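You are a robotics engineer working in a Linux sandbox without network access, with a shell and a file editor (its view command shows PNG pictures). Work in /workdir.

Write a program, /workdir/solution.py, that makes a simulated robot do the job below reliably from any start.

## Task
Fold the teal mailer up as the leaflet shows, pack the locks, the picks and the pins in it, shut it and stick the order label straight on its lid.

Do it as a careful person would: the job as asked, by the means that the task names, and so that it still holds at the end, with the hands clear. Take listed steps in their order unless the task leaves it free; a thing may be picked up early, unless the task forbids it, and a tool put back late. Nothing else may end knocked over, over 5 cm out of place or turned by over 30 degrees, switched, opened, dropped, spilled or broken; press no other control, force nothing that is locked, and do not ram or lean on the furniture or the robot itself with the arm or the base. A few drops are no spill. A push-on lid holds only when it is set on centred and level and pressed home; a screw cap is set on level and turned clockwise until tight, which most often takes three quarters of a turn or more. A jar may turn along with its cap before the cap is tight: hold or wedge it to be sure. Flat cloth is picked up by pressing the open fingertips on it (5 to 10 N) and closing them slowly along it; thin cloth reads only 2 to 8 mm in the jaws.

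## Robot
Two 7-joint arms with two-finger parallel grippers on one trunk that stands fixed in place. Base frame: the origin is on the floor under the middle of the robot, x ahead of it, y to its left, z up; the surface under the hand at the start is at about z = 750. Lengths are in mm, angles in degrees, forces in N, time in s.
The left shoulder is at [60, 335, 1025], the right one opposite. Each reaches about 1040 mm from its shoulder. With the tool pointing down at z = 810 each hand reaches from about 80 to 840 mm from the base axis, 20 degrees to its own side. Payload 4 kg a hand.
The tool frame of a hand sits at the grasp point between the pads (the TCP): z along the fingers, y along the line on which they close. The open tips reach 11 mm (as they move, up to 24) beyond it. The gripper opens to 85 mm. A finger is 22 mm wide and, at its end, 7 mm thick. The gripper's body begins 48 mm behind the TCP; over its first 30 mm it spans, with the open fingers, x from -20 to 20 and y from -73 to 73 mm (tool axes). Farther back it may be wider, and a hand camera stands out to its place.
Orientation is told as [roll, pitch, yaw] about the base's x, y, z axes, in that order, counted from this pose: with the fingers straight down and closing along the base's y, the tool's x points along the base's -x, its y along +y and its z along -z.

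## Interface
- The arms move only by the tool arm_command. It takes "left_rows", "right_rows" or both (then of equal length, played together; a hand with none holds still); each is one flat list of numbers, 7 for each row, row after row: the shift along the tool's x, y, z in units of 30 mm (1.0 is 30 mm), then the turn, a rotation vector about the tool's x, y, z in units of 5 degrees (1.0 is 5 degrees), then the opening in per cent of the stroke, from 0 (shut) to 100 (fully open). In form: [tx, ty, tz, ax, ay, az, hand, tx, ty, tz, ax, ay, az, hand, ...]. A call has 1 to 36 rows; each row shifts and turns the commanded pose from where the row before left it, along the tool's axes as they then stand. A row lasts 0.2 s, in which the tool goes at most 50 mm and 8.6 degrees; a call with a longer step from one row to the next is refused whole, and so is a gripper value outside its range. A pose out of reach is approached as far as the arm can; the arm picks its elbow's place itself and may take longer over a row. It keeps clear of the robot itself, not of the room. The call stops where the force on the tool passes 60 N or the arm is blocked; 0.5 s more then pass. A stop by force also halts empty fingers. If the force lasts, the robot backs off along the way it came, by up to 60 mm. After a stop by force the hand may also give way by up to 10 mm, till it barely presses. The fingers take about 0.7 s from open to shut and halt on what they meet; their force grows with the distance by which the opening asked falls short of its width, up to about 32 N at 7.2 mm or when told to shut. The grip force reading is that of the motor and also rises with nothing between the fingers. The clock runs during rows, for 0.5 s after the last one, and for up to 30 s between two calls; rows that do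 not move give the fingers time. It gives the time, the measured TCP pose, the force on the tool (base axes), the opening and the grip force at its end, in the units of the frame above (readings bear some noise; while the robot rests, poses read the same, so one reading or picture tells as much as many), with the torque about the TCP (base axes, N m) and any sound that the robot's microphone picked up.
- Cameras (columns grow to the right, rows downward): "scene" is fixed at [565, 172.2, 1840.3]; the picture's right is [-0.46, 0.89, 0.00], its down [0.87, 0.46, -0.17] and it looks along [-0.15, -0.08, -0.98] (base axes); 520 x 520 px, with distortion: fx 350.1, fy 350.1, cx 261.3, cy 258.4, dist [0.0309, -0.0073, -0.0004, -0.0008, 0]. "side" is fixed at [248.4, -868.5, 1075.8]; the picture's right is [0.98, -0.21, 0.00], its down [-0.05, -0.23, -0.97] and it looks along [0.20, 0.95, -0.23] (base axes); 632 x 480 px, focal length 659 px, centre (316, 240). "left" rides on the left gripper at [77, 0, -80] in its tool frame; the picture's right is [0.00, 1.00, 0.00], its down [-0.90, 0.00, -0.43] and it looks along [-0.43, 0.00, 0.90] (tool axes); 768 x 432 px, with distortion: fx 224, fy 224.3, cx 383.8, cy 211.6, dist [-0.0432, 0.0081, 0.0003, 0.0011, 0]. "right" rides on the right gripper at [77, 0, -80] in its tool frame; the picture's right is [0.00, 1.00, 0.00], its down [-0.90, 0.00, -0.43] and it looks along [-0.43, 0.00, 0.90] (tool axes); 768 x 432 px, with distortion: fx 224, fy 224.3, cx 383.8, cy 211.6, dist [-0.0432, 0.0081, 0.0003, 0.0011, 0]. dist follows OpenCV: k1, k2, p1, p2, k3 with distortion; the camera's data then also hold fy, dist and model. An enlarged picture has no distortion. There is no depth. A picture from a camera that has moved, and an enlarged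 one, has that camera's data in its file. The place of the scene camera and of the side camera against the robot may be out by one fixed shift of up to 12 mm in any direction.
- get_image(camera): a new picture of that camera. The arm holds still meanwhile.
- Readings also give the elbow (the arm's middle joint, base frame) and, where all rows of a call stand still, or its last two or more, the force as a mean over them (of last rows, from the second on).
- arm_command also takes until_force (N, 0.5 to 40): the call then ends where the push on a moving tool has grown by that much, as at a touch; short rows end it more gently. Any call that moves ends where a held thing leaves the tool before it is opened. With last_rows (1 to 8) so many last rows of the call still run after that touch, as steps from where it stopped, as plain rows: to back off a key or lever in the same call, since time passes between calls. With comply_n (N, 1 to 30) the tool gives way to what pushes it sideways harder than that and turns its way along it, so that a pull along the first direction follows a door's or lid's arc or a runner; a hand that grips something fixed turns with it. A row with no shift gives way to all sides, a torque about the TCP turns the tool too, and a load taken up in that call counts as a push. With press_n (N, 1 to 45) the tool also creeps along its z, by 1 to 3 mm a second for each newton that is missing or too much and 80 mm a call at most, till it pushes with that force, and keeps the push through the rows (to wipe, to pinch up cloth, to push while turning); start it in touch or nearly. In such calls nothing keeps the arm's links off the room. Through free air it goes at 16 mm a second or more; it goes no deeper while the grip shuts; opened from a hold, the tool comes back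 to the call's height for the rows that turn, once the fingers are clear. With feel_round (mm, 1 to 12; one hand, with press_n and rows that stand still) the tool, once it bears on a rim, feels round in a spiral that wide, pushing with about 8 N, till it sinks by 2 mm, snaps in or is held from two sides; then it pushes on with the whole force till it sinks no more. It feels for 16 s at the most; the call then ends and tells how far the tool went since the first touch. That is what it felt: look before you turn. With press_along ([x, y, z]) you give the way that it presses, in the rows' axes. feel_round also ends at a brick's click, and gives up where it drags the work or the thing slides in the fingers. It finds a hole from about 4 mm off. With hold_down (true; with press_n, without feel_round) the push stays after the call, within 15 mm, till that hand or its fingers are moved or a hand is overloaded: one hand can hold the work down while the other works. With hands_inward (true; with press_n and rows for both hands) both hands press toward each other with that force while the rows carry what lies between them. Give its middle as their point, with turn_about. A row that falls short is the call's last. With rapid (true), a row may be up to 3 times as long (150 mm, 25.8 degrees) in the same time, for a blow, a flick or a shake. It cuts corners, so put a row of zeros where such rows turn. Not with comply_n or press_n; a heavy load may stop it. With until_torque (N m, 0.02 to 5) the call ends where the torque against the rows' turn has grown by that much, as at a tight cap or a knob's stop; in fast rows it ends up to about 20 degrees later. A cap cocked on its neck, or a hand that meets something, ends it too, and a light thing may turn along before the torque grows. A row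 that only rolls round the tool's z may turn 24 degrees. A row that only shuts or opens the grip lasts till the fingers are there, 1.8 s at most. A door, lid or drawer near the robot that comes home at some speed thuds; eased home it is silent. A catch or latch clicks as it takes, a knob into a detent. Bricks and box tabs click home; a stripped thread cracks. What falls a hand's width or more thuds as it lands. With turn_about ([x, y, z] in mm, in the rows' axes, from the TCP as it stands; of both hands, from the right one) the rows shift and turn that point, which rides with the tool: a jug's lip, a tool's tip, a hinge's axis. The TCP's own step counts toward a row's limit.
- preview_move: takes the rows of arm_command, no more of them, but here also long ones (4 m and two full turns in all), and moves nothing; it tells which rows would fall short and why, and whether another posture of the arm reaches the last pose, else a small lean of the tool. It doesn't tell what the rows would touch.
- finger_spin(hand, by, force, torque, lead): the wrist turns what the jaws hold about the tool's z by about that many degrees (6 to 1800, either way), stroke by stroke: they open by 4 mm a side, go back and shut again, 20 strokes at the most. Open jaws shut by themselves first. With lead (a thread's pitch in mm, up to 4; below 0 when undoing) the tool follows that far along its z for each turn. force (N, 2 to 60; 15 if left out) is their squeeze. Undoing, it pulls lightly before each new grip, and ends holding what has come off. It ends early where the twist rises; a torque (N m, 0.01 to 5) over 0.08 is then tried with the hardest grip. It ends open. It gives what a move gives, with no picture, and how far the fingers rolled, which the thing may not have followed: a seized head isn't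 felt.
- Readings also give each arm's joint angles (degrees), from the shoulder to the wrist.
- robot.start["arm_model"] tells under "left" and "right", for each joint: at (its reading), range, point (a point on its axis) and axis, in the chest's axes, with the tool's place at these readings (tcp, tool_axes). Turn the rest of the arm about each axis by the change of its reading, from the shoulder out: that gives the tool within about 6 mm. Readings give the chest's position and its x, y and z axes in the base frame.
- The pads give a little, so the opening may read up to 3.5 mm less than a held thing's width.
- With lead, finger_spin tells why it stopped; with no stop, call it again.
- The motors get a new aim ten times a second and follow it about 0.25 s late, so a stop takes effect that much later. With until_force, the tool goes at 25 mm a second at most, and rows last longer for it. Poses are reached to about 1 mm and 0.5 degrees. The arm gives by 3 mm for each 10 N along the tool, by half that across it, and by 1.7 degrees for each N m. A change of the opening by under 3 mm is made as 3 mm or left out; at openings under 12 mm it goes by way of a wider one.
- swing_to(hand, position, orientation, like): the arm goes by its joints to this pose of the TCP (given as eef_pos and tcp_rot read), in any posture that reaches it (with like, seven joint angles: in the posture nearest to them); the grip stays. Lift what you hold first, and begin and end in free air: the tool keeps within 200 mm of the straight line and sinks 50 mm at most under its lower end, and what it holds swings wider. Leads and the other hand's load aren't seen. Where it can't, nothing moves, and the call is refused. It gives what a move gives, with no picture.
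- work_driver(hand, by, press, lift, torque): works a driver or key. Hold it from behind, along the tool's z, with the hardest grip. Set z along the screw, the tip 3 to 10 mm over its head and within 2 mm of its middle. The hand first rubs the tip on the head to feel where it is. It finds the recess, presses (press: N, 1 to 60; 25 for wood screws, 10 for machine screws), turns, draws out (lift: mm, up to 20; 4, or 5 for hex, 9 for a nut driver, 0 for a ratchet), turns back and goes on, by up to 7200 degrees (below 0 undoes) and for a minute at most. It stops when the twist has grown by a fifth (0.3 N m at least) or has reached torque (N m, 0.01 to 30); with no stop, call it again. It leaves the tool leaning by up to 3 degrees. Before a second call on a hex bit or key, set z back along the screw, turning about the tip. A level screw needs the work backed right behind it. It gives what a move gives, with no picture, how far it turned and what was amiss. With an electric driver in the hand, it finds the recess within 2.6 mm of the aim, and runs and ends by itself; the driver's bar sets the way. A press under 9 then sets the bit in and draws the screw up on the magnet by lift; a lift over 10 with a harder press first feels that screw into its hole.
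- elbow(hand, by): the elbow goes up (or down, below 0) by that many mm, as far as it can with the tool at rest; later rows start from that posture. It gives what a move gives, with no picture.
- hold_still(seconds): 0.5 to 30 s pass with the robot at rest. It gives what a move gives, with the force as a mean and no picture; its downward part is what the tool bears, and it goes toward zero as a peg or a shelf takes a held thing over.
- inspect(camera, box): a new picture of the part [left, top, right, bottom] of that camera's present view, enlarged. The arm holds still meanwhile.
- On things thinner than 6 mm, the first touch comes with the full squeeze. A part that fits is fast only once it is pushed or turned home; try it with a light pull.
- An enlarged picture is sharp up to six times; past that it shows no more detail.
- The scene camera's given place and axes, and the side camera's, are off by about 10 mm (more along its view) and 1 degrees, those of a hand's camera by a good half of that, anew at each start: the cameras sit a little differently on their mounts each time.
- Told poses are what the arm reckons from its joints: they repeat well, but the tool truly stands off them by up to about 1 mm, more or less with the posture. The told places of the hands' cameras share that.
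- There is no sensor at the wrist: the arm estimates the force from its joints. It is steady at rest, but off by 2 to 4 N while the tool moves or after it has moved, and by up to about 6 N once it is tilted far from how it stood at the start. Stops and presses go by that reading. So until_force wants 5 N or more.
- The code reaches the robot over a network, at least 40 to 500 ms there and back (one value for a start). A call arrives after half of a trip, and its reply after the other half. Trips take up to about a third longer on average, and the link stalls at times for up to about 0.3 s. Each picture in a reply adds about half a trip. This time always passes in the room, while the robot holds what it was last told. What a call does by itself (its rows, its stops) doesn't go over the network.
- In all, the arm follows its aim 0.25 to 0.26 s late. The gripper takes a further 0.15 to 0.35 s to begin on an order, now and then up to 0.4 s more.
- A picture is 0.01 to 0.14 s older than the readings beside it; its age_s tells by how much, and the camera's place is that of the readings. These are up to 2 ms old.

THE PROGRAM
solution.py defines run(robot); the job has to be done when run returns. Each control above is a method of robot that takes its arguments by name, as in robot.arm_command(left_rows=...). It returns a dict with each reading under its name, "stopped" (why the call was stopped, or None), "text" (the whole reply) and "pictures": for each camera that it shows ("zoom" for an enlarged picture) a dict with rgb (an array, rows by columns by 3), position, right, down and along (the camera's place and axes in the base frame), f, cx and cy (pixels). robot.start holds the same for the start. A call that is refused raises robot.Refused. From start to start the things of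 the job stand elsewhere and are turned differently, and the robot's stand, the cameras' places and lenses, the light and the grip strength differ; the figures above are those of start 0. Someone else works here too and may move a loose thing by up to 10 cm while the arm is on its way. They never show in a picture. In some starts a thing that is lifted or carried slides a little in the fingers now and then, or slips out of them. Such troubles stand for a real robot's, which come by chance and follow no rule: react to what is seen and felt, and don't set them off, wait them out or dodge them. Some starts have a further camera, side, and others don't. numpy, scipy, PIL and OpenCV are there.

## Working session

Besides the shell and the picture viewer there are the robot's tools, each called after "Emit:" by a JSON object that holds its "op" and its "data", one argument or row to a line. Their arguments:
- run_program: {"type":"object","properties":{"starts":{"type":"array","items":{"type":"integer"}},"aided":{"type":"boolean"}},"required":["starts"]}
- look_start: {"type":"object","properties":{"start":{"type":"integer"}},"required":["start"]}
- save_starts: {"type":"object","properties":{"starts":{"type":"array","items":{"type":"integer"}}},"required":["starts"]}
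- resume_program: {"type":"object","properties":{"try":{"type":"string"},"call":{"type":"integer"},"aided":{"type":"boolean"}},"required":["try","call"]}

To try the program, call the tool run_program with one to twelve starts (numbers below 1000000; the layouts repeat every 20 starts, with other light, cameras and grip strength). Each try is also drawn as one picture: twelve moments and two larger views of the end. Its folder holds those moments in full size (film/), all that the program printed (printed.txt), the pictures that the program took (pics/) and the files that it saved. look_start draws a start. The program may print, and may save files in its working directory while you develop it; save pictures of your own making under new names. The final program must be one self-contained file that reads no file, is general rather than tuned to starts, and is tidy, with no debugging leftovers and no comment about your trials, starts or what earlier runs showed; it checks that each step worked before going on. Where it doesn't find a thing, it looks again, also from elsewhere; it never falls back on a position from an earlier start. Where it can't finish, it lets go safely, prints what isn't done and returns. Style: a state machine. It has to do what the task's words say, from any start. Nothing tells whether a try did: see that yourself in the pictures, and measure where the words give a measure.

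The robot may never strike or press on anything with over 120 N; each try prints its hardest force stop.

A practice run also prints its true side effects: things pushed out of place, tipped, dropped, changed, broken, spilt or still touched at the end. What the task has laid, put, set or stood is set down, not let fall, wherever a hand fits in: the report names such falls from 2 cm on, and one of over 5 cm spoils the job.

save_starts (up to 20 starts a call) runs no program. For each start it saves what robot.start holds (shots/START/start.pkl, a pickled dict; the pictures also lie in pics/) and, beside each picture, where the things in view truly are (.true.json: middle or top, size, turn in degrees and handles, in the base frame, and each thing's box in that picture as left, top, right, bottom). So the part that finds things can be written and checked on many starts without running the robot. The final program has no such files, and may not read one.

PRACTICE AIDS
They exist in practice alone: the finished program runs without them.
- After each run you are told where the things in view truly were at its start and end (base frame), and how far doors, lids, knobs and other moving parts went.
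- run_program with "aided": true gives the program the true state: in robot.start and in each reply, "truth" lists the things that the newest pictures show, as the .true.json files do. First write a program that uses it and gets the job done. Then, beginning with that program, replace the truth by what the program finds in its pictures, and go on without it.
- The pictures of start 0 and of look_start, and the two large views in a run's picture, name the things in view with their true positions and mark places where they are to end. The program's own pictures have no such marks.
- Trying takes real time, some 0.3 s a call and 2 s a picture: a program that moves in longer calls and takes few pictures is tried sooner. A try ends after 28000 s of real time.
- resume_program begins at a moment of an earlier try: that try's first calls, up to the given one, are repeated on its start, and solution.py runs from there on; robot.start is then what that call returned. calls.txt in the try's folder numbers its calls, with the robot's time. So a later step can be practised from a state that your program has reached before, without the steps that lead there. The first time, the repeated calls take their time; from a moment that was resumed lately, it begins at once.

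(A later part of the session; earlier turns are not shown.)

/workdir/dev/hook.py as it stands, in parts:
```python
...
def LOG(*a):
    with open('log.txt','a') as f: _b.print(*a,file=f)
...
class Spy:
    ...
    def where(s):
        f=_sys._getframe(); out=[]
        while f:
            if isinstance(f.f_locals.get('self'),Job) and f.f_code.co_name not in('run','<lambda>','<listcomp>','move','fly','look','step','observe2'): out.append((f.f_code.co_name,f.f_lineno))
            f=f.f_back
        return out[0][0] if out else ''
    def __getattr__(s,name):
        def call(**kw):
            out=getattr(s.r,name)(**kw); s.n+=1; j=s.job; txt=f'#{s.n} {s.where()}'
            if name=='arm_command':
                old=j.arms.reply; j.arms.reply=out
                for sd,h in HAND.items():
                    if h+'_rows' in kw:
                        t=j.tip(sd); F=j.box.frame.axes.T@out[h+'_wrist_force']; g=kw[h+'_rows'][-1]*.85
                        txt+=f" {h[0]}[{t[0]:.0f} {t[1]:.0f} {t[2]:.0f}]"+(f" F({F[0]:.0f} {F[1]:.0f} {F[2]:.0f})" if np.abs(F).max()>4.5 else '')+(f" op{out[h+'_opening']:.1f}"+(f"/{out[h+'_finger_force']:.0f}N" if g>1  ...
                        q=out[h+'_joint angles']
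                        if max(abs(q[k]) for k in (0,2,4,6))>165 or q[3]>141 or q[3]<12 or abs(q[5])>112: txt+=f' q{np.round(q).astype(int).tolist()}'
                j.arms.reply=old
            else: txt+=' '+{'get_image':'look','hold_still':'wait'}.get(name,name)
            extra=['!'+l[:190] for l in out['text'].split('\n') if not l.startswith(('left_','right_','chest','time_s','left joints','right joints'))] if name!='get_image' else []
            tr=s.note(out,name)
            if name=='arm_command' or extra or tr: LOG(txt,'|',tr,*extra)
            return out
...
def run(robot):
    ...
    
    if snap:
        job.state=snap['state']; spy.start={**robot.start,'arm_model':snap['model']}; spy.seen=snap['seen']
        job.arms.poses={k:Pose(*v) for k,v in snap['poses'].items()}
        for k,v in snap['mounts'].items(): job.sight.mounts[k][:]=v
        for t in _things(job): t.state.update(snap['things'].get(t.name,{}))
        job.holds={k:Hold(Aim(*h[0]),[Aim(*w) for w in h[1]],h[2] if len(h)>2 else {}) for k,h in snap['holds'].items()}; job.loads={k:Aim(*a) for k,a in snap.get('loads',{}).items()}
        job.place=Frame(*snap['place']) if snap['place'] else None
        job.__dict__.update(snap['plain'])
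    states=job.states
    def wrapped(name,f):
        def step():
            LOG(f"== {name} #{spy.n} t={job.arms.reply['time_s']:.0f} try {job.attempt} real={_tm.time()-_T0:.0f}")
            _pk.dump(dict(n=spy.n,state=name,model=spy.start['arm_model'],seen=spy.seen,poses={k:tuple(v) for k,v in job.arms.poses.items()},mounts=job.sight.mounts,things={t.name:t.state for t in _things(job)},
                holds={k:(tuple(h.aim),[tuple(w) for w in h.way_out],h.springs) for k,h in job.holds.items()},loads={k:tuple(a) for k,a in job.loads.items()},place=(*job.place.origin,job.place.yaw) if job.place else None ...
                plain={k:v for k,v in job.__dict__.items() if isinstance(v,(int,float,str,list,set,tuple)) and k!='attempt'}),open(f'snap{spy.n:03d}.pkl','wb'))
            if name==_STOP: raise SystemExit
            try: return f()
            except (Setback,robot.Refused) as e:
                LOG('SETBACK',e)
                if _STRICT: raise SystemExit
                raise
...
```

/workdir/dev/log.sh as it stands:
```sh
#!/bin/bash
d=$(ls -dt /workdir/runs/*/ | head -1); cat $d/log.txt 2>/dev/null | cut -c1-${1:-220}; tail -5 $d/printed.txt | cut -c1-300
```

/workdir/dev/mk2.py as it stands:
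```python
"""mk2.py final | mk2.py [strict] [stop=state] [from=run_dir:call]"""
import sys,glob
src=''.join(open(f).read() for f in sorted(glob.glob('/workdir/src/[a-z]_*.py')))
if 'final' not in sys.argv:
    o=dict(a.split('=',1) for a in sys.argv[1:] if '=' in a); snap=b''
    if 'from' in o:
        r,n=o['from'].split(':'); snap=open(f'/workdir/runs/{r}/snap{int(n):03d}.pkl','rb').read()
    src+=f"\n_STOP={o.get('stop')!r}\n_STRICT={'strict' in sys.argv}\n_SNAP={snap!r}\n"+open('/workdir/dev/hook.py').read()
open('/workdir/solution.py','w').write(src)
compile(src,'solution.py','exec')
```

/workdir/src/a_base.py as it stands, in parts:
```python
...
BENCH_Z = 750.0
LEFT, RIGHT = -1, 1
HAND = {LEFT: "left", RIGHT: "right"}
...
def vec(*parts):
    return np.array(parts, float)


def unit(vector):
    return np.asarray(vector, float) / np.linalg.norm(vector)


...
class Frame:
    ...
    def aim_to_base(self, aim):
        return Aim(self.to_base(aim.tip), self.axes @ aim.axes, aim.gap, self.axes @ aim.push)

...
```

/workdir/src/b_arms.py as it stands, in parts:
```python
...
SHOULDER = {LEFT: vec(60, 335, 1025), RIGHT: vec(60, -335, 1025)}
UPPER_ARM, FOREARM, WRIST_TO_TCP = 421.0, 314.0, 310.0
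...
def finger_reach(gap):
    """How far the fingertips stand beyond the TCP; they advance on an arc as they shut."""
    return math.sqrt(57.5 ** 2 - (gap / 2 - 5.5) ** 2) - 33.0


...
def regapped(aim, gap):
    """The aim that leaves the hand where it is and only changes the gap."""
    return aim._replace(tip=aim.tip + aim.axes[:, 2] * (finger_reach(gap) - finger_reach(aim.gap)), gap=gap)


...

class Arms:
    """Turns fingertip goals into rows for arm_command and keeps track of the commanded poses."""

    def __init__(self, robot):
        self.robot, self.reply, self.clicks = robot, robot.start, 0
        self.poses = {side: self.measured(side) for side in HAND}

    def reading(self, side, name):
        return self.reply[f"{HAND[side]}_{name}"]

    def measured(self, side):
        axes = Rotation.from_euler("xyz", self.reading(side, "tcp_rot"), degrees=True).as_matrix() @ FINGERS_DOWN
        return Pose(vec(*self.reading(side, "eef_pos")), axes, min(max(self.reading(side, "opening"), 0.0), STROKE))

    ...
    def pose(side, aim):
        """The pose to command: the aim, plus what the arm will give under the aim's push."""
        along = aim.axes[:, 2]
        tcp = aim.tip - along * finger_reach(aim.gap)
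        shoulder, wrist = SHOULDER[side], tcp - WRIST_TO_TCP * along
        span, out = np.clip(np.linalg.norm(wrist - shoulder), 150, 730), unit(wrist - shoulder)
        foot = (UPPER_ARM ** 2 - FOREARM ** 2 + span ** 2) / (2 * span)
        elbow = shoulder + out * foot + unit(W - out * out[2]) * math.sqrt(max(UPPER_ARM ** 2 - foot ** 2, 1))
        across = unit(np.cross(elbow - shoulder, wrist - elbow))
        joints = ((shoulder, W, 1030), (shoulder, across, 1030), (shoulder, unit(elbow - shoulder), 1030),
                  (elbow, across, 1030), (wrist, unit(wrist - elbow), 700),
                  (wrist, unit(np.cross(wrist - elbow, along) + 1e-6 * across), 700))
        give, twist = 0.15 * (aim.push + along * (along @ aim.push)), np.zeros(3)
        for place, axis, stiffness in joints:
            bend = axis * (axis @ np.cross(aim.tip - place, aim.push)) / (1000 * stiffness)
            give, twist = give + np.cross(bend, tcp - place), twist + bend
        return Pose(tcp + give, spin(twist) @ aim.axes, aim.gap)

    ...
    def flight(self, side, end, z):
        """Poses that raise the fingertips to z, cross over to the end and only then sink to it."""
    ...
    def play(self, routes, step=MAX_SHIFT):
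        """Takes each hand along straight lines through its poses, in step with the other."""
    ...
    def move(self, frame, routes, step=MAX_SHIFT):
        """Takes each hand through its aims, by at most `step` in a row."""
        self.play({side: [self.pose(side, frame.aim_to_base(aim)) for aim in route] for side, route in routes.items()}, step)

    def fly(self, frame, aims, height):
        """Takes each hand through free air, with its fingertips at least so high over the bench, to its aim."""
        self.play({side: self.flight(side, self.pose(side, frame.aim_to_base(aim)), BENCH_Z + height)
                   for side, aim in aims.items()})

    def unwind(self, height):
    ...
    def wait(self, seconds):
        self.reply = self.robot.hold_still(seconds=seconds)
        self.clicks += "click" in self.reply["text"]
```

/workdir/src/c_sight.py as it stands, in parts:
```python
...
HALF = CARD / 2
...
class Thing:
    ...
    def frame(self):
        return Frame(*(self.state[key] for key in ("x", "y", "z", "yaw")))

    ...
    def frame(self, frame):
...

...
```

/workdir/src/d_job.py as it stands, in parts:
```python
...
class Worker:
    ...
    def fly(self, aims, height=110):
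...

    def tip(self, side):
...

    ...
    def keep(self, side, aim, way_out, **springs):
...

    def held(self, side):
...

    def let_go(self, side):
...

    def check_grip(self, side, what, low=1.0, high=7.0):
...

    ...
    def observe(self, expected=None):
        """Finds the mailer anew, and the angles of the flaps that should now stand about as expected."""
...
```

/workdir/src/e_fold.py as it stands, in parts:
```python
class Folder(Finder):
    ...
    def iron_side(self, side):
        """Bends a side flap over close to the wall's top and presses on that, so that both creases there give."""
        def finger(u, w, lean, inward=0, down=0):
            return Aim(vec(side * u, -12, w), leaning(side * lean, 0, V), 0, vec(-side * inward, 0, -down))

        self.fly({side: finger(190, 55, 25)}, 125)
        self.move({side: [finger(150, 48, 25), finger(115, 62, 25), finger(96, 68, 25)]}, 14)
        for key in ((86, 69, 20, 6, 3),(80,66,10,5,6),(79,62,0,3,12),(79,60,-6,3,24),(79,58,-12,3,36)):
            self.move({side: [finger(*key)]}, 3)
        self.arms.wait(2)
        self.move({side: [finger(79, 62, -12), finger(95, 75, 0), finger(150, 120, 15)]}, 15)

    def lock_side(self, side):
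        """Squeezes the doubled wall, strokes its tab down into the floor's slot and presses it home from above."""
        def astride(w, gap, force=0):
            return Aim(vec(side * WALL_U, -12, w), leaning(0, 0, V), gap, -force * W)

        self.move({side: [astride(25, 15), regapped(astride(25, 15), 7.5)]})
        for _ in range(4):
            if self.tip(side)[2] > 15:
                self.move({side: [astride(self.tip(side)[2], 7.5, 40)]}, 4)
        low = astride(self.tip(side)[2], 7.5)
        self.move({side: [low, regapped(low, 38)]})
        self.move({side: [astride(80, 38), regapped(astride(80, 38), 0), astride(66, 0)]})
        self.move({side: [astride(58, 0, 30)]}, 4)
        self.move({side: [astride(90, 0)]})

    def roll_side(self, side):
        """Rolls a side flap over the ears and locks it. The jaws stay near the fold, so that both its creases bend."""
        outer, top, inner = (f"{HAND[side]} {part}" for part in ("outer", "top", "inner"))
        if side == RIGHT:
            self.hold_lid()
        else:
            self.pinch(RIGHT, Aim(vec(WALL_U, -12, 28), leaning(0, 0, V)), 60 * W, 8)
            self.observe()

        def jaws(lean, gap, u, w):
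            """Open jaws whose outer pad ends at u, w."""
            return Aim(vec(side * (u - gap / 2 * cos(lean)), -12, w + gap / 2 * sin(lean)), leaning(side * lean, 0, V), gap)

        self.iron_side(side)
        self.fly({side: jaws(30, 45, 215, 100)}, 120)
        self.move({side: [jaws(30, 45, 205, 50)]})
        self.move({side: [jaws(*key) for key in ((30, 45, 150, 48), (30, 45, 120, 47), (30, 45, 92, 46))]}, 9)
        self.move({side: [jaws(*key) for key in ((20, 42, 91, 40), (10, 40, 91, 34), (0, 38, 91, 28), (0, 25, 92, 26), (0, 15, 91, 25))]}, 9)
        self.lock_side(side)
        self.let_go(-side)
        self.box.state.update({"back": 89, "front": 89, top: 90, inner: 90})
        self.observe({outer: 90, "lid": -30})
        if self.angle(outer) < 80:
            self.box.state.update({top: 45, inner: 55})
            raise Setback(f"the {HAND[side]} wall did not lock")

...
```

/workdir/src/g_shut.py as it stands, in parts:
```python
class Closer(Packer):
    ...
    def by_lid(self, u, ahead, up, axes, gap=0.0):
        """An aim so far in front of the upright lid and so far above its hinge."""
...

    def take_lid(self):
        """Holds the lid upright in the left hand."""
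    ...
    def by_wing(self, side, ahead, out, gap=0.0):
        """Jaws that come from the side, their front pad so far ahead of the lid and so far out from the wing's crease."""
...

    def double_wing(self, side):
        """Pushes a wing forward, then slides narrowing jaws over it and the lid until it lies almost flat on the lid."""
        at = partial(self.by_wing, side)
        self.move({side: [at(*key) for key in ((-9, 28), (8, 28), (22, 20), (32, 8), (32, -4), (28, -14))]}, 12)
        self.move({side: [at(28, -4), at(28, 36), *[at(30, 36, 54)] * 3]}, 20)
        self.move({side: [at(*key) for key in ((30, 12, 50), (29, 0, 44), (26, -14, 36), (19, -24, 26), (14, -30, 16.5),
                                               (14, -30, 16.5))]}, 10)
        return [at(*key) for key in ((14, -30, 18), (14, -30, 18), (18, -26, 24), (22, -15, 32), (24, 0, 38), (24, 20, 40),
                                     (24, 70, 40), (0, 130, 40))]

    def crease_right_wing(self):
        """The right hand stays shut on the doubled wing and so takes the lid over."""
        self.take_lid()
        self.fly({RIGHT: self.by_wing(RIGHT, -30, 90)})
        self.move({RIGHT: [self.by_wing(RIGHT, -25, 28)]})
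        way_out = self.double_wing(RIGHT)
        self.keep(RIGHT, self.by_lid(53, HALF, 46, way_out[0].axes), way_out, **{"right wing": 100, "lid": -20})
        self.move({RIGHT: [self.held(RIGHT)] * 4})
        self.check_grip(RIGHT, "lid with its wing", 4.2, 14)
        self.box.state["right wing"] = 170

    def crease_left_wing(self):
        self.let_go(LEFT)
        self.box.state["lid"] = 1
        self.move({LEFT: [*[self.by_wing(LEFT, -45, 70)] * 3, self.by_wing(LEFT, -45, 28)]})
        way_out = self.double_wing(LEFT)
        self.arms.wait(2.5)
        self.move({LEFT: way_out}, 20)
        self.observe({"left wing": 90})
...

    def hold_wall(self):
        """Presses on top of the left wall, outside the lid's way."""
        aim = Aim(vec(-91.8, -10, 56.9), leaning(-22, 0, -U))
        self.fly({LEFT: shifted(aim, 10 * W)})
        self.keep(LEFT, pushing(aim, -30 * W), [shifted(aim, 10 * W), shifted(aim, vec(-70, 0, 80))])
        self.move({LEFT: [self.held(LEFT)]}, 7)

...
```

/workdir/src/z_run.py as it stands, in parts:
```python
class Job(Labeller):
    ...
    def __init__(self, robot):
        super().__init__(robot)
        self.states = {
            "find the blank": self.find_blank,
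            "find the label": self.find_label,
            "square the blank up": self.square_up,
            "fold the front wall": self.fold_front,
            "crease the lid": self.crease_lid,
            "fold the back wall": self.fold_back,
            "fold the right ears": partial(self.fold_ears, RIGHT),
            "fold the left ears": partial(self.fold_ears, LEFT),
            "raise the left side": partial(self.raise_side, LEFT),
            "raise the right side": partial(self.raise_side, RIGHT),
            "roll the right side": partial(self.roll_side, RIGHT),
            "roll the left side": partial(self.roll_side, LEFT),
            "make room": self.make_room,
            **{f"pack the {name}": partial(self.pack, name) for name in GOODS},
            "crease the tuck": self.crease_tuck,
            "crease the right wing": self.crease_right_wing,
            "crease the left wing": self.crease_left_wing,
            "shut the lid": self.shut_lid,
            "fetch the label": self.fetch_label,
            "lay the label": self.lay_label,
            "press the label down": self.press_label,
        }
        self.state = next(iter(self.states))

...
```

View /tmp/a.png

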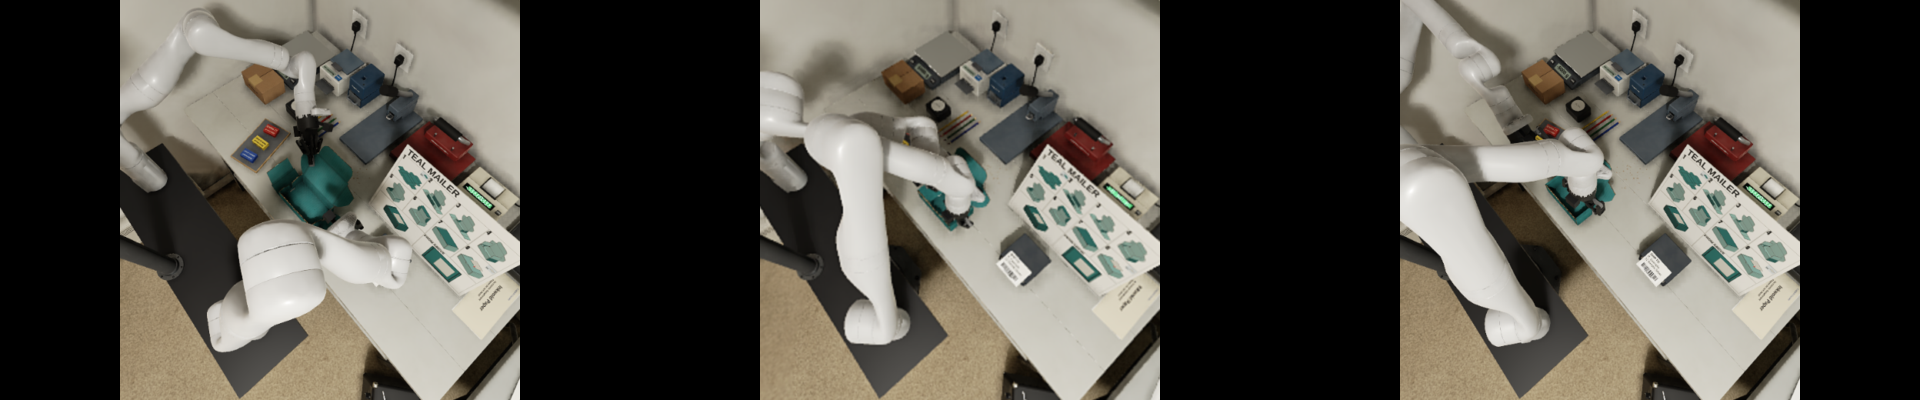

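```bash
cd /workdir; python3 - <<'E'
s=open('src/b_arms.py').read()
s=s.replace('''        along = aim.axes[:, 2]
        tcp = aim.tip - along * finger_reach(aim.gap)
        shoulder, wrist = SHOULDER[side], tcp - WRIST_TO_TCP * along
        span, out = np.clip(np.linalg.norm(wrist - shoulder), 150, 730), unit(wrist - shoulder)
        foot = (UPPER_ARM ** 2 - FOREARM ** 2 + span ** 2) / (2 * span)
        elbow = shoulder + out * foot + unit(W - out * out[2]) * math.sqrt(max(UPPER_ARM ** 2 - foot ** 2, 1))
''','''        along = aim.axes[:, 2]
        tcp = aim.tip - along * finger_reach(aim.gap)
        shoulder, wrist = SHOULDER[side], tcp - WRIST_TO_TCP * along
        elbow = highest_elbow(shoulder, wrist)
''')
s=s.replace('''class Arms:
''','''def highest_elbow(shoulder, wrist):
    span, out = np.clip(np.linalg.norm(wrist - shoulder), 150, 730), unit(wrist - shoulder)
    foot = (UPPER_ARM ** 2 - FOREARM ** 2 + span ** 2) / (2 * span)
    return shoulder + out * foot + unit(W - out * out[2]) * math.sqrt(max(UPPER_ARM ** 2 - foot ** 2, 1))


class Arms:
''')
s=s.replace('''        self.play({side: self.flight(side, self.pose(side, frame.aim_to_base(aim)), BENCH_Z + height)
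                   for side, aim in aims.items()})
''','''        self.raise_elbows(aims)
        self.play({side: self.flight(side, self.pose(side, frame.aim_to_base(aim)), BENCH_Z + height)
                   for side, aim in aims.items()})
        self.raise_elbows(aims)

    def raise_elbows(self, sides):
        """Left to themselves the elbows drift sideways, toward the other arm or the room's wall."""
        for side in sides:
            pose = self.poses[side]
            highest = highest_elbow(SHOULDER[side], pose.tcp - WRIST_TO_TCP * pose.axes[:, 2])
            sag = highest[2] - self.reading(side, "elbow")[2]
            if sag > 20:
                self.reply = self.robot.elbow(hand=HAND[side], by=float(sag))
''')
open('src/b_arms.py','w').write(s)
s=open('dev/hook.py').read()
s=s.replace('''            else: txt+=' '+{'get_image''','''            if name in('arm_command','elbow'):
                old=j.arms.reply; j.arms.reply=out
                for sd,h in HAND.items():
                    p=j.arms.measured(sd); wr=p.tcp-WRIST_TO_TCP*p.axes[:,2]; o=unit(wr-SHOULDER[sd]); e=vec(*out[h+'_elbow'])-SHOULDER[sd]; up=unit(W-o*o[2])
                    sw=math.degrees(math.atan2(e@np.cross(up,o),e@up))
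                    if abs(sw-s.seen.get(h,0))>(15 if name!='elbow' else 2): txt+=f' sw{h[0]}={sw:.0f}'; s.seen[h]=sw
                j.arms.reply=old
            if name!='arm_command': txt+=' '+{'get_image''')
s=s.replace("if name=='arm_command' or extra or tr:","if name in('arm_command','elbow') or extra or tr:")
s=s.replace("'step','observe2'","'step','observe2'")
open('dev/hook.py','w').write(s)

s=open('src/e_fold.py').read()
s=s.replace('''        self.move({side: [finger(150, 48, 25), finger(115, 62, 25), finger(96, 68, 25)]}, 14)
        for key in ((86, 69, 20, 6, 3),(80,66,10,5,6),(79,62,0,3,12),(79,60,-6,3,24),(79,58,-12,3,36)):
            self.move({side: [finger(*key)]}, 3)
        self.arms.wait(2)
''','''        self.move({side: [finger(150, 48, 25), finger(115, 62, 25), finger(96, 68, 25)]}, 14)
        self.move({side: [finger(*key) for key in ((87, 69, 20, 4, 3), (82, 66, 10, 4, 6), (81, 62, 0, 3, 12),
                                                   (81, 60, -6, 3, 22), (81, 58, -12, 3, 32))]}, 3)
        self.arms.wait(2)
''')
s=s.replace('''        self.move({side: [jaws(*key) for key in ((30, 45, 150, 48), (30, 45, 120, 47), (30, 45, 92, 46))]}, 9)
        self.move({side: [jaws(*key) for key in ((20, 42, 91, 40), (10, 40, 91, 34), (0, 38, 91, 28), (0, 25, 92, 26), (0, 15, 91, 25))]}, 9)
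''','''        self.move({side: [jaws(*key) for key in ((30, 45, 150, 48), (30, 45, 120, 47), (30, 45, 92, 46), (20, 42, 91, 40),
                                                 (10, 40, 91, 34), (0, 38, 91, 28), (0, 25, 92, 26), (0, 15, 91, 25))]}, 9)
''')
open('src/e_fold.py','w').write(s)
E
python3 dev/mk2.py strict from=061_start16:158
```

```text
(no output)
```

Emit:
{"op": "resume_program", "data": {
  "try": "061_start16",
  "call": 158,
  "aided": true
}}

```text
start 16: the program ran to its end; ended at 543 s after 48 calls; force stops 0; side effects: none; picture: runs/066_start16/film.png
truly, at the start (base frame, mm): teal mailer middle [431.0, -147.0, 751.0], turned -55.0 degrees; locks middle [390.0, 174.0, 767.0], turned 108.0 degrees; teal mailer inside top [435.0, -145.0, 753.0], turned -55.0 degrees; picks middle [525.0, 212.0, 767.0], turned 110.0 degrees; pins middle [457.0, 193.0, 767.0], turned 101.0 degrees; order label middle [442.0, -449.0, 825.0], turned -90.0 degrees; goods board middle [457.0, 193.0, 754.0], turned 105.0 degrees; label cassette middle [670.0, 220.0, 774.0], turned -90.0 degrees; teal mailer left lid wing middle [503.0, 23.0, 751.0], turned to 0.0 degrees (shut 90.0, open 0.0); pencil middle [690.0, 147.0, 753.0], turned -90.0 degrees; pencil middle [690.0, 123.0, 753.0], turned -90.0 degrees; pencil middle [690.0, 99.0, 753.0], turned -90.0 degrees; pencil middle [690.0, 75.0, 753.0], turned -90.0 degrees; teal mailer left back ear middle [432.0, -15.0, 751.0], turned to 0.0 degrees (shut 90.0, open 0.0); teal mailer tuck flap middle [619.0, -14.0, 751.0], turned to -0.0 degrees (shut 90.0, open 0.0); teal mailer lid middle [559.0, -57.0, 751.0], turned to -0.0 degrees (shut 90.0, open 0.0)
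truly, at the end (base frame, mm): teal mailer middle [431.0, -123.0, 751.0], turned -90.0 degrees; locks middle [390.0, 174.0, 767.0], turned 108.0 degrees; teal mailer inside top [435.0, -123.0, 753.0], turned -90.0 degrees; picks middle [525.0, 212.0, 767.0], turned 110.0 degrees; pins middle [457.0, 193.0, 767.0], turned 101.0 degrees; order label middle [442.0, -449.0, 825.0], turned -90.0 degrees; teal mailer left inner wall middle [430.0, -24.0, 811.0], turned to 48.2 degrees (shut 90.0, open 0.0); teal mailer left wall top middle [430.0, 1.0, 796.0], turned to 56.4 degrees (shut 90.0, open 0.0); teal mailer right wall top middle [432.0, -208.0, 806.0], turned to 93.3 degrees (shut 90.0, open 0.0); teal mailer left lid wing middle [509.0, -25.0, 850.0], turned to -0.3 degrees (shut 90.0, open 0.0); teal mailer right lid wing middle [511.0, -219.0, 850.0], turned to -1.2 degrees (shut 90.0, open 0.0); teal mailer left outer wall middle [430.0, -16.0, 772.0], turned to 48.5 degrees (shut 90.0, open 0.0); teal mailer left front ear middle [401.0, -37.0, 778.0], turned to 85.3 degrees (shut 90.0, open 0.0); teal mailer right front ear middle [402.0, -208.0, 778.0], turned to 89.4 degrees (shut 90.0, open 0.0); teal mailer right outer wall middle [432.0, -212.0, 779.0], turned to 89.5 degrees (shut 90.0, open 0.0); teal mailer right inner wall middle [432.0, -204.0, 779.0], turned to 85.9 degrees (shut 90.0, open 0.0)
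truly, parts that move: teal mailer left lid wing turns from 90 (shut) to 0 (open) degrees: 0 at the start, -0.3 to 0.8 on the way, -0.3 at the end; teal mailer left back ear turns from 90 (shut) to 0 (open) degrees: 0 at the start, 0 to 89.4 on the way, 86.9 at the end; teal mailer tuck flap turns from 90 (shut) to 0 (open) degrees: -0 at the start, -0 to -0 on the way, -0 at the end; teal mailer lid turns from 90 (shut) to 0 (open) degrees: -0 at the start, -39.5 to -0 on the way, -29.2 at the end; teal mailer right inner wall turns from 90 (shut) to 0 (open) degrees: 25.6 at the start, 25.6 to 109.1 on the way, 85.9 at the end; teal mailer back wall turns from 90 (shut) to 0 (open) degrees: 85.6 at the start, 85.3 to 88.1 on the way, 88.1 at the end; teal mailer left inner wall turns from 90 (shut) to 0 (open) degrees: 5 at the start, 5 to 84 on the way, 48.2 at the end; teal mailer right wall top turns from 90 (shut) to 0 (open) degrees: 4 at the start, 4 to 97.7 on the way, 93.3 at the end
```

```bash
cd /workdir; dev/log.sh 200
```

```text
== roll the right side #158 t=427 try 0 real=1
#159 iron_side r[189 -12 54] | 
#160 iron_side r[94 -12 67] | Rback_ear=89 Rfront_ear=89 Rinner=32 Router=85
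#161 iron_side r[77 -13 53] F(-2 -1 23) swr=23 | Rinner=44 Router=88 Rtop=97
#163 iron_side r[148 -12 120] | Rinner=28 Router=50 Rtop=55
#164 roll_side r[194 -11 111] | 
#165 roll_side r[184 -12 61] | Rfront_ear=86
#166 roll_side r[80 -12 25] op18.3/12N | Rfront_ear=89 Rinner=76 Router=89 Rtop=88
#167 lock_side r[84 -12 26] F(1 -2 7) op9.8/14N | Rinner=109 Rtop=71
#168 lock_side r[84 -13 16] F(-1 3 21) op9.8/15N | Rinner=95 Rtop=85 !heard: click
#169 lock_side r[84 -14 7] F(-2 2 21) op9.4/14N | Rinner=91 Rtop=89
#170 lock_side r[84 -12 8] | box(-2,-1,3;1) tilt1
#171 lock_side r[83 -13 65] | 
#172 lock_side r[84 -15 57] F(-1 -5 34) | Rinner=84 Rtop=95 box(-2,-1,1;1)
#173 lock_side r[83 -12 89] | box(-2,-1,3;1) tilt1
#174 let_go l[-146 111 87] | lid=-29
#175 observe l[-163 -40 150] r[163 -41 149] | 
  SEEN mailer 0.69 1.1s err(-0.7,-1.2;0.7) Linner=14/5 Rfront_ear=83/89 Rback_ear=84/89? Rtop=91/95 Rinner=90/84
== roll the left side #177 t=472 try 0 real=109
#178 pinch r[84 -12 87] | 
#179 pinch swl=8 swr=9 elbow | 
#180 pinch r[84 -12 26] | 
#181 pinch r[84 -12 26] F(1 0 8) op9.8 | box(-2,0,1;1)
#182 observe l[-164 -40 149] | 
  SEEN mailer 0.69 0.5s err(0.2,-2.2;0.6) Ltop=17/22 Linner=13/5 Rfront_ear=83/90 Rback_ear=84/90 Rinner=90/86
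#184 iron_side l[-189 -13 55] | 
#185 iron_side l[-96 -13 67] | Lfront_ear=89 Linner=9 Louter=82 Ltop=29
#186 iron_side l[-79 -14 55] F(-1 3 27) swl=33 | Lback_ear=89 Linner=15 Louter=89 Ltop=98
#188 iron_side l[-149 -13 120] | Linner=7 Ltop=55
#189 roll_side swl=12 elbow | 
#190 roll_side l[-195 -13 111] | 
#191 roll_side swl=8 elbow | 
#192 roll_side l[-185 -13 61] | Louter=50
#193 roll_side l[-81 -12 26] op18.7/18N swl=-12 | Linner=72 Louter=89 Ltop=91
#194 lock_side l[-81 -12 26] op17.2/35N | Linner=81 Ltop=85
#195 lock_side l[-82 -12 26] F(3 3 40) op16.8/34N | Linner=83
#196 lock_side l[-82 -12 26] F(4 3 40) op16.8/34N | 
#197 lock_side l[-82 -12 26] F(4 3 40) op16.8/34N | 
#198 lock_side l[-82 -12 26] F(3 1 39) op16.8/34N | 
#199 lock_side l[-84 -13 27] | Linner=71 Ltop=80
#200 lock_side l[-84 -13 65] | Lfront_ear=86 Linner=51 Louter=50 Ltop=60 box(0,-4,1;0)
#201 lock_side l[-85 -14 57] F(-1 -2 33) | Linner=59
#202 lock_side l[-84 -12 89] | Linner=48 Ltop=56
#203 let_go r[85 -15 87] | 
#204 observe l[-163 -39 149] r[163 -41 149] swl=11 | 
  SEEN mailer 0.52 1.0s err(0.2,-1.5;0.4) Ltop=88/56 Linner=89/48 Rfront_ear=83/89 Rback_ear=83/89? Rinner=93/86
SETBACK the left wall did not lock
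time 541.9 real=262
```

```bash
cd /workdir; python3 - <<'E'
s=open('src/e_fold.py').read()
a=s.index('        self.move({side: [astride(25, 15)'); b=s.index('        self.move({side: [astride(80, 38)')
s=s[:a]+'''        self.move({side: [astride(15, 15), regapped(astride(15, 15), 7.5)]})
        self.move({side: [astride(9, 7.5, 20)]}, 3)
        low = astride(self.tip(side)[2], 7.5)
        self.move({side: [low, regapped(low, 38)]})
'''+s[b:]
s=s.replace("(10, 40, 91, 34), (0, 38, 91, 28), (0, 25, 92, 26), (0, 15, 91, 25))]}, 9)","(10, 40, 91, 34), (0, 38, 91, 28), (0, 32, 91, 14), (0, 23, 92, 14), (0, 15, 91, 15))]}, 9)")
open('src/e_fold.py','w').write(s)
E
python3 dev/mk2.py strict from=061_start16:158
```

```text
(no output)
```

Emit:
{"op": "resume_program", "data": {
  "try": "061_start16",
  "call": 158,
  "aided": true
}}

```text
start 16: the program ran to its end; ended at 710 s after 116 calls; force stops 0; side effects: order box lid is still touched; order box right dust is still touched; picture: runs/067_start16/film.png
truly, at the start (base frame, mm): teal mailer middle [431.0, -147.0, 751.0], turned -55.0 degrees; locks middle [390.0, 174.0, 767.0], turned 108.0 degrees; teal mailer inside top [435.0, -145.0, 753.0], turned -55.0 degrees; picks middle [525.0, 212.0, 767.0], turned 110.0 degrees; pins middle [457.0, 193.0, 767.0], turned 101.0 degrees; order label middle [442.0, -449.0, 825.0], turned -90.0 degrees; goods board middle [457.0, 193.0, 754.0], turned 105.0 degrees; label cassette middle [670.0, 220.0, 774.0], turned -90.0 degrees; teal mailer left lid wing middle [503.0, 23.0, 751.0], turned to 0.0 degrees (shut 90.0, open 0.0); pencil middle [690.0, 147.0, 753.0], turned -90.0 degrees; pencil middle [690.0, 123.0, 753.0], turned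 -90.0 degrees; pencil middle [690.0, 99.0, 753.0], turned -90.0 degrees; pencil middle [690.0, 75.0, 753.0], turned -90.0 degrees; teal mailer left back ear middle [432.0, -15.0, 751.0], turned to 0.0 degrees (shut 90.0, open 0.0); teal mailer tuck flap middle [619.0, -14.0, 751.0], turned to -0.0 degrees (shut 90.0, open 0.0); teal mailer lid middle [559.0, -57.0, 751.0], turned to -0.0 degrees (shut 90.0, open 0.0)
truly, at the end (base frame, mm): teal mailer middle [413.0, -74.0, 752.0], turned -93.0 degrees; locks middle [417.0, -25.0, 761.0], turned -3.0 degrees; teal mailer inside top [417.0, -75.0, 753.0], turned -93.0 degrees; picks middle [409.0, -115.0, 761.0], turned -4.0 degrees; pins middle [417.0, -70.0, 761.0], turned -4.0 degrees; order label middle [442.0, -449.0, 825.0], turned -90.0 degrees; teal mailer right lid wing middle [460.0, -134.0, 857.0], turned to 172.0 degrees (shut 90.0, open 0.0); teal mailer lid middle [465.0, -77.0, 857.0], turned to -2.4 degrees (shut 90.0, open 0.0); teal mailer right wall top middle [409.0, -160.0, 807.0], turned to 92.0 degrees (shut 90.0, open 0.0); teal mailer tuck flap middle [443.0, -76.0, 911.0], turned to 80.5 degrees (shut 90.0, open 0.0); teal mailer right back ear middle [438.0, -161.0, 777.0], turned to 89.4 degrees (shut 90.0, open 0.0); teal mailer right inner wall middle [410.0, -156.0, 780.0], turned to 87.2 degrees (shut 90.0, open 0.0); teal mailer right outer wall middle [409.0, -163.0, 779.0], turned to 89.5 degrees (shut 90.0, open 0.0); teal mailer back wall middle [464.0, -77.0, 779.0], turned to 90.9 degrees (shut 90.0, open 0.0); teal mailer right front ear middle [380.0, -158.0, 778.0], turned to 89.4 degrees (shut 90.0, open 0.0); teal mailer left lid wing middle [448.0, 1.0, 858.0], turned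 to 89.3 degrees (shut 90.0, open 0.0)
truly, parts that move: teal mailer left lid wing turns from 90 (shut) to 0 (open) degrees: 0 at the start, -0.3 to 155.4 on the way, 89.3 at the end; teal mailer left back ear turns from 90 (shut) to 0 (open) degrees: 0 at the start, 0 to 89.6 on the way, 89.4 at the end; teal mailer tuck flap turns from 90 (shut) to 0 (open) degrees: -0 at the start, -0 to 142.4 on the way, 80.5 at the end; teal mailer lid turns from 90 (shut) to 0 (open) degrees: -0 at the start, -39.1 to -0 on the way, -2.4 at the end; teal mailer right inner wall turns from 90 (shut) to 0 (open) degrees: 25.6 at the start, 25.6 to 107.9 on the way, 87.2 at the end; teal mailer back wall turns from 90 (shut) to 0 (open) degrees: 85.6 at the start, 84.7 to 90.9 on the way, 90.9 at the end; teal mailer left inner wall turns from 90 (shut) to 0 (open) degrees: 5 at the start, 5 to 103.9 on the way, 85.1 at the end; teal mailer right wall top turns from 90 (shut) to 0 (open) degrees: 4 at the start, 4 to 97.7 on the way, 92 at the end
```

```bash
cd /workdir; dev/log.sh 200 | grep -v "elbow | $"
```

```text
== roll the right side #158 t=427 try 0 real=1
#159 iron_side r[188 -12 54] | 
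#160 iron_side r[94 -12 67] | Rback_ear=88 Rinner=32 Router=84
#161 iron_side r[77 -13 53] F(-2 -1 24) swr=22 | Rfront_ear=89 Rinner=41 Router=88 Rtop=97
#162 iron_side wait | Rinner=46
#163 iron_side r[148 -12 120] | Rinner=28 Router=50 Rtop=55
#164 roll_side r[194 -12 111] | 
#165 roll_side r[184 -12 60] | Rfront_ear=86
#166 roll_side r[82 -13 14] op17.2/6N | Rfront_ear=89 Rinner=93 Router=89 Rtop=77
#167 lock_side r[85 -13 14] op9.8/4N | Rinner=108 Rtop=72
#168 lock_side r[85 -13 3] F(0 1 8) op9.8/6N | Rinner=99 Rtop=82 !heard: click
#169 lock_side r[83 -12 4] | box(-1,-2,3;1) tilt1
#170 lock_side r[84 -12 65] | 
#171 lock_side r[84 -15 57] F(-2 -3 33) | Rinner=84 Rtop=95 box(-1,-2,1;1)
#172 lock_side r[84 -13 89] | box(-1,-2,3;1) tilt2
#173 let_go l[-146 111 87] | box(-2,-4,2;1) lid=-28
#174 observe l[-163 -39 149] r[163 -41 149] | 
  SEEN mailer 0.65 1.1s err(-0.4,-0.9;0.7) Linner=14/5 Rfront_ear=83/89 Rback_ear=84/89? Rinner=93/84
== roll the left side #176 t=472 try 0 real=105
#177 pinch r[84 -12 87] | 
#178 pinch r[84 -13 27] | 
#179 pinch r[84 -12 27] F(-0 -1 10) op9.8 | 
#180 observe l[-163 -40 150] | 
  SEEN mailer 0.73 0.5s err(0.2,-2.2;0.5) Ltop=17/22 Linner=13/5 Rfront_ear=82/89 Rback_ear=84/89 Rinner=93/86
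#182 iron_side l[-189 -13 55] | 
#183 iron_side l[-95 -13 68] | Lfront_ear=89 Linner=9 Louter=82 Ltop=29
#184 iron_side l[-79 -14 55] F(-2 2 27) swl=31 | Lback_ear=89 Linner=15 Louter=89 Ltop=98
#186 iron_side l[-149 -13 119] | Linner=7 Ltop=56
#188 roll_side l[-194 -13 111] | 
#189 roll_side l[-184 -13 61] | Louter=50
#190 roll_side l[-81 -11 17] F(1 1 5) op17.6/8N | Linner=90 Louter=89 Ltop=79
#191 lock_side l[-84 -12 17] F(-1 1 6) op9.8/8N | Linner=104 Ltop=76
#192 lock_side l[-84 -12 4] F(0 3 13) op9.4/8N | Linner=99 Ltop=82 !heard: click
#193 lock_side l[-84 -13 4] | 
#194 lock_side l[-84 -12 65] | 
#195 lock_side l[-84 -13 57] F(-1 -1 31) | Linner=85 Ltop=94
#196 lock_side l[-84 -12 89] | 
#197 let_go r[85 -15 88] | 
#198 observe l[-164 -38 149] r[163 -41 150] | 
  SEEN mailer 0.69 1.0s err(0.3,-1.1;0.8) Lfront_ear=84/89 Lback_ear=85/90? Linner=93/85 Rfront_ear=84/89 Rback_ear=84/90? Rinner=93/86
== make room #201 t=538 try 0 real=247
#202 pinch r[84 -11 87] | back=89
#204 pinch r[84 -12 28] | 
#205 pinch r[83 -12 27] op9.8 | Rinner=87 box(-2,-1,2;0)
#206 slide r[39 -32 27] op9.8 | box(-47,-21,2;1)
#207 make_room r[84 -12 90] | Rtop=92
#208 observe l[-163 -40 149] r[163 -40 150] | 
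  SEEN mailer 0.66 1.1s err(-0.2,-1.9;1.2) Lfront_ear=84/89 Lback_ear=83/90? Linner=93/85 Rfront_ear=83/89 Rback_ear=84/89? Rinner=92/87
== pack the locks #210 t=559 try 0 real=276
#211 spot l[-337 54 229] | 
  SEEN locks 0.93 0.1s [ 0.9 -0.7 -1.1] -0.5
#213 take l[-251 -22 75] | 
  SEEN locks 0.93 0.1s [-0.6 -1.3 -0.8] 0.3
#215 take l[-249 -21 19] | 
#216 take l[-249 -21 16] op35.9/7N | 
#217 pack l[-159 -1 49] op35.9/8N | locks(-159,-0,50;91,t0)
#218 pack l[-46 3 90] op35.9/7N | locks(-47,3,91;91,t19)
#219 pack l[-46 3 15] op35.9/8N | locks(-46,3,16;91,t18)
#220 pack l[-38 2 99] | locks(-47,4,11;89,t0)
#221 pack l[-22 25 124] | 
  SEEN locks 0.84 0.1s [-0.1 -0.9 -1.4] -0.2
== pack the picks #222 t=584 try 0 real=312
#223 spot l[-337 54 229] | 
  SEEN picks 0.86 0.1s [-0.8 -2.2 -3.7] 0.6
#225 take l[-287 115 78] | 
  SEEN picks 0.76 0.1s [-1.6 -0.8  0.3] 0.1
#227 take l[-286 114 17] op56.6/0N | 
#228 take l[-286 114 14] op37.8/20N | 
#229 pack l[-159 -0 49] op37.8/20N | picks(-160,1,51;90,t1)
#231 pack l[41 3 88] op37.8/20N | picks(40,3,90;90,t17)
#232 pack l[40 3 14] op37.8/20N | picks(39,3,16;90,t17)
#233 pack l[32 3 98] | picks(39,3,11;89,t0)
#234 pack l[21 25 123] | 
  SEEN picks 0.80 0.1s [ 1.2 -0.2 -4.1] 0.4
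== pack the pins #235 t=612 try 0 real=347
#236 spot l[-337 54 228] swl=-10 | 
  SEEN pins 0.76 0.1s [-0.1 -2.8 -4.5] 0.6
#238 take l[-268 48 77] | 
  SEEN pins 0.87 0.1s [-2.  -1.9 -3.3] 0.6
#240 take l[-266 48 19] | 
#241 take l[-267 48 17] op32.0/7N | 
#242 pack l[-158 0 48] op32.0/6N swl=12 | pins(-159,3,48;90,t0)
#243 pack l[-4 3 87] op32.0/6N | pins(-4,5,87;90,t0)
#244 pack l[-4 3 13] F(-2 -0 6) op32.0/7N | pins(-5,5,13;90,t0)
#245 pack l[-4 3 96] | 
#246 pack l[-2 24 122] | 
  SEEN pins 0.88 0.1s [-1.4  0.2 -1. ] 1.0
== crease the tuck #247 t=639 try 0 real=385
#248 observe l[-163 -41 148] r[163 -39 150] | 
  SEEN mailer 0.67 1.0s err(-0.2,-2.0;1.2) Lfront_ear=83/89 Lback_ear=83/89? Linner=93/85 Rfront_ear=83/89 Rback_ear=84/89? Rinner=92/87
#251 take_lid l[-140 110 169] | 
#252 take_lid l[-67 52 109] op2.7 | lid=-1
#253 crease_tuck r[23 83 188] | box(-1,-1,2;-1) locks(-50,4,11;89,t0)
#254 crease_tuck r[23 21 134] F(0 -1 6) | tuck_flap=142
#256 crease_tuck r[129 23 227] | tuck_flap=81
#257 observe r[163 -38 151] | 
  SEEN mailer 0.80 0.5s err(-1.1,-0.6;0.3) Lfront_ear=83/89 Lback_ear=83/89 Linner=93/85 Rfront_ear=84/89? Rback_ear=84/89? Rinner=92/87?
== crease the right wing #258 t=671 try 0 real=474
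#259 crease_right_wing r[171 84 130] F(-2 6 -1) | 
#260 crease_right_wing r[110 78 112] F(-3 6 -1) | 
#261 double_wing r[69 25 103] F(0 5 0) | Rwing=120 box(-3,0,2;0) picks(37,1,11;88,t0) pins(-8,6,11;88,t0)
#262 double_wing r[118 51 114] F(-3 5 -1) | Rwing=61 box(-1,-1,2;0) picks(40,1,11;89,t0) pins(-5,5,11;89,t0)
#263 double_wing r[52 47 102] F(-1 5 -2) | Rwing=156
#264 crease_right_wing r[50 50 103] op7.0 | Rwing=172
== crease the left wing #264 t=685 try 0 real=524
#265 let_go l[-123 50 164] | box(-1,2,2;-1) locks(-50,6,11;89,t0) pins(-5,8,11;88,t0)
#266 crease_left_wing l[-110 98 109] swl=30 | 
#267 double_wing l[-69 25 100] | Lwing=121
#268 double_wing l[-118 49 112] | Lwing=61
#269 double_wing l[-54 48 100] F(-5 1 0) | Lwing=155 locks(-49,3,11;89,t0)
#270 crease_left_wing wait | pins(-5,5,11;88,t0)
#271 crease_left_wing l[-213 72 140] op41.0/0N | Lwing=89
#273 observe l[-163 -44 148] | 
  SEEN mailer 0.75 0.5s err(0.8,-3.8;-0.5) Lfront_ear=84/89? Lback_ear=84/89? Lwing=44/89 Linner=92/85? Rfront_ear=83/89 Rback_ear=84/89 Rinner=92/87
SETBACK the left wing flap stands at 44 degrees
time 709.9 real=592
```

```bash
cd /workdir; python3 - <<'E'
s=open('src/g_shut.py').read()
a=s.index('    def double_wing'); b=s.index('    def hold_wall')
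s=s[:a]+'''    def double_wing(self, side):
        """Pushes a wing forward, slides narrowing jaws over it and the lid, and stays shut on the two."""
        at = partial(self.by_wing, side)
        self.move({side: [at(*key) for key in ((-9, 28), (8, 28), (22, 20), (32, 8), (32, -4), (28, -14))]}, 12)
        self.move({side: [at(28, -4), at(28, 36), *[at(30, 36, 54)] * 3]}, 20)
        self.move({side: [at(*key) for key in ((30, 12, 50), (29, 0, 44), (26, -14, 36), (19, -24, 26), (14, -30, 16.5),
                                               (14, -30, 16.5))]}, 10)
        way_out = [at(*key) for key in ((14, -30, 18), (14, -30, 18), (18, -26, 24), (22, -15, 32), (24, 0, 38), (24, 20, 40),
                                        (24, 70, 40), (0, 130, 40))]
        self.keep(side, self.by_lid(53 * side, HALF, 46, way_out[0].axes), way_out, **{HAND[side] + " wing": 100})
        self.move({side: [self.held(side)] * 4})
        self.check_grip(side, "lid with its wing", 4.2, 14)
        self.box.state[HAND[side] + " wing"] = 170

    def crease_wings(self):
        """Each hand in turn holds the lid while the other creases a wing; the right hand keeps hold of it."""
        self.take_lid()
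        self.fly({RIGHT: self.by_wing(RIGHT, -30, 90)})
        self.move({RIGHT: [self.by_wing(RIGHT, -25, 28)]})
        self.double_wing(RIGHT)
        self.let_go(LEFT)
        self.move({LEFT: [*[self.by_wing(LEFT, -45, 70)] * 3, self.by_wing(LEFT, -45, 28)]})
        self.double_wing(LEFT)
        self.let_go(LEFT)
        self.box.state["lid"] = 1
        self.observe()

'''+s[b:]
open('src/g_shut.py','w').write(s)
s=open('src/z_run.py').read()
s=s.replace('''            "crease the right wing": self.crease_right_wing,
            "crease the left wing": self.crease_left_wing,
''','''            "crease the wings": self.crease_wings,
''')
open('src/z_run.py','w').write(s)
E
python3 dev/mk2.py strict from=067_start16:247
```

```text
(no output)
```

Emit:
{"op": "resume_program", "data": {
  "try": "067_start16",
  "call": 247,
  "aided": true
}}

```text
start 16: the program ran to its end; ended at 650 s after 5 calls; force stops 0; side effects: pins was let fall 3 cm into its place; picture: runs/068_start16/film.png
truly, at the start (base frame, mm): teal mailer middle [431.0, -147.0, 751.0], turned -55.0 degrees; locks middle [390.0, 174.0, 767.0], turned 108.0 degrees; teal mailer inside top [435.0, -145.0, 753.0], turned -55.0 degrees; picks middle [525.0, 212.0, 767.0], turned 110.0 degrees; pins middle [457.0, 193.0, 767.0], turned 101.0 degrees; order label middle [442.0, -449.0, 825.0], turned -90.0 degrees; goods board middle [457.0, 193.0, 754.0], turned 105.0 degrees; label cassette middle [670.0, 220.0, 774.0], turned -90.0 degrees; teal mailer left lid wing middle [503.0, 23.0, 751.0], turned to 0.0 degrees (shut 90.0, open 0.0); pencil middle [690.0, 147.0, 753.0], turned -90.0 degrees; pencil middle [690.0, 123.0, 753.0], turned -90.0 degrees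; pencil middle [690.0, 99.0, 753.0], turned -90.0 degrees; pencil middle [690.0, 75.0, 753.0], turned -90.0 degrees; teal mailer left back ear middle [432.0, -15.0, 751.0], turned to 0.0 degrees (shut 90.0, open 0.0); teal mailer tuck flap middle [619.0, -14.0, 751.0], turned to -0.0 degrees (shut 90.0, open 0.0); teal mailer lid middle [559.0, -57.0, 751.0], turned to -0.0 degrees (shut 90.0, open 0.0)
truly, at the end (base frame, mm): teal mailer middle [409.0, -76.0, 751.0], turned -89.0 degrees; locks middle [415.0, -29.0, 761.0], turned -1.0 degrees; teal mailer inside top [413.0, -76.0, 753.0], turned -89.0 degrees; picks middle [414.0, -115.0, 761.0], turned -1.0 degrees; pins middle [454.0, 180.0, 767.0], turned 88.0 degrees; order label middle [442.0, -449.0, 825.0], turned -90.0 degrees; teal mailer right wall top middle [410.0, -161.0, 806.0], turned to 92.1 degrees (shut 90.0, open 0.0); goods board middle [457.0, 193.0, 754.0], turned 105.0 degrees; teal mailer right lid wing middle [487.0, -172.0, 851.0], turned to -1.2 degrees (shut 90.0, open 0.0); teal mailer right front ear middle [381.0, -162.0, 778.0], turned to 89.4 degrees (shut 90.0, open 0.0); teal mailer right outer wall middle [410.0, -165.0, 779.0], turned to 89.5 degrees (shut 90.0, open 0.0); teal mailer right inner wall middle [410.0, -158.0, 780.0], turned to 87.2 degrees (shut 90.0, open 0.0); teal mailer left lid wing middle [485.0, 21.0, 851.0], turned to -0.3 degrees (shut 90.0, open 0.0); teal mailer right back ear middle [440.0, -161.0, 778.0], turned to 89.4 degrees (shut 90.0, open 0.0); label cassette middle [670.0, 220.0, 774.0], turned -90.0 degrees; pencil middle [690.0, 147.0, 753.0], turned -90.0 degrees
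truly, parts that move: teal mailer left lid wing turns from 90 (shut) to 0 (open) degrees: 0 at the start, -0.3 to 0.8 on the way, -0.3 at the end; teal mailer left back ear turns from 90 (shut) to 0 (open) degrees: 0 at the start, 0 to 89.6 on the way, 89.4 at the end; teal mailer tuck flap turns from 90 (shut) to 0 (open) degrees: -0 at the start, -0 to -0 on the way, -0 at the end; teal mailer lid turns from 90 (shut) to 0 (open) degrees: -0 at the start, -39.1 to -0 on the way, -28 at the end; teal mailer right inner wall turns from 90 (shut) to 0 (open) degrees: 25.6 at the start, 25.6 to 107.9 on the way, 87.2 at the end; teal mailer back wall turns from 90 (shut) to 0 (open) degrees: 85.6 at the start, 84.7 to 89.3 on the way, 89.3 at the end; teal mailer left inner wall turns from 90 (shut) to 0 (open) degrees: 5 at the start, 5 to 103.9 on the way, 85.1 at the end; teal mailer right wall top turns from 90 (shut) to 0 (open) degrees: 4 at the start, 4 to 97.7 on the way, 92.1 at the end
```

```bash
cd /workdir; dev/log.sh 200 | grep -v "elbow | $" | sed -n '/== crease the wings/,$p'
```

```text
(no output)
```

```bash
cd /workdir; dev/log.sh 300; tail -8 runs/068_start16/calls.txt; tail -22 runs/067_start16/calls.txt | head -3; grep -c . runs/067_start16/calls.txt
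```

```text
== crease the tuck #247 t=636 try 0 real=358
#248 observe l[-198 16 148] r[163 -39 150] swl=-9 | pins(-256,42,17;178,t0)
  SEEN mailer 0.62 1.0s err(-0.8,-0.9;0.7) Rfront_ear=83/89 Rback_ear=84/89 Rinner=92/87
#251 take_lid l[-333 91 168] swl=12 | 
#252 take_lid l[-252 140 110] swl=-5 | 
SETBACK the fingers do not hold the lid
time 649.9 real=377
245 633.2 s arm_command
246 635.5 s arm_command
247 635.8 s get_image
248 640.4 s arm_command
249 640.8 s get_image
250 641.2 s get_image
251 645.8 s arm_command
252 649.9 s arm_command
253 657.7 s arm_command
254 661.1 s arm_command
255 663.9 s hold_still
274
```

```bash
cd /workdir; python3 - <<'E'
s=open('dev/mk2.py').read()
s=s.replace("""src+=f"\\n_STOP=""","""src+=f"\\n_AT={o.get('at')!r}\\n_STOP=""")
open('dev/mk2.py','w').write(s)
s=open('dev/hook.py').read()
s=s.replace("        job.__dict__.update(snap['plain'])\n","""        job.__dict__.update(snap['plain'])
        if _AT: job.state=_AT
        for k in HAND:
            m=job.arms.measured(k)
            if k not in job.holds and np.linalg.norm(m.tcp-job.arms.poses[k].tcp)>4: job.arms.poses[k]=m; LOG('pose reset',k)
""")
open('dev/hook.py','w').write(s)
E
python3 dev/mk2.py strict from=067_start16:247 at="pack the pins"
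```

```text
(no output)
```

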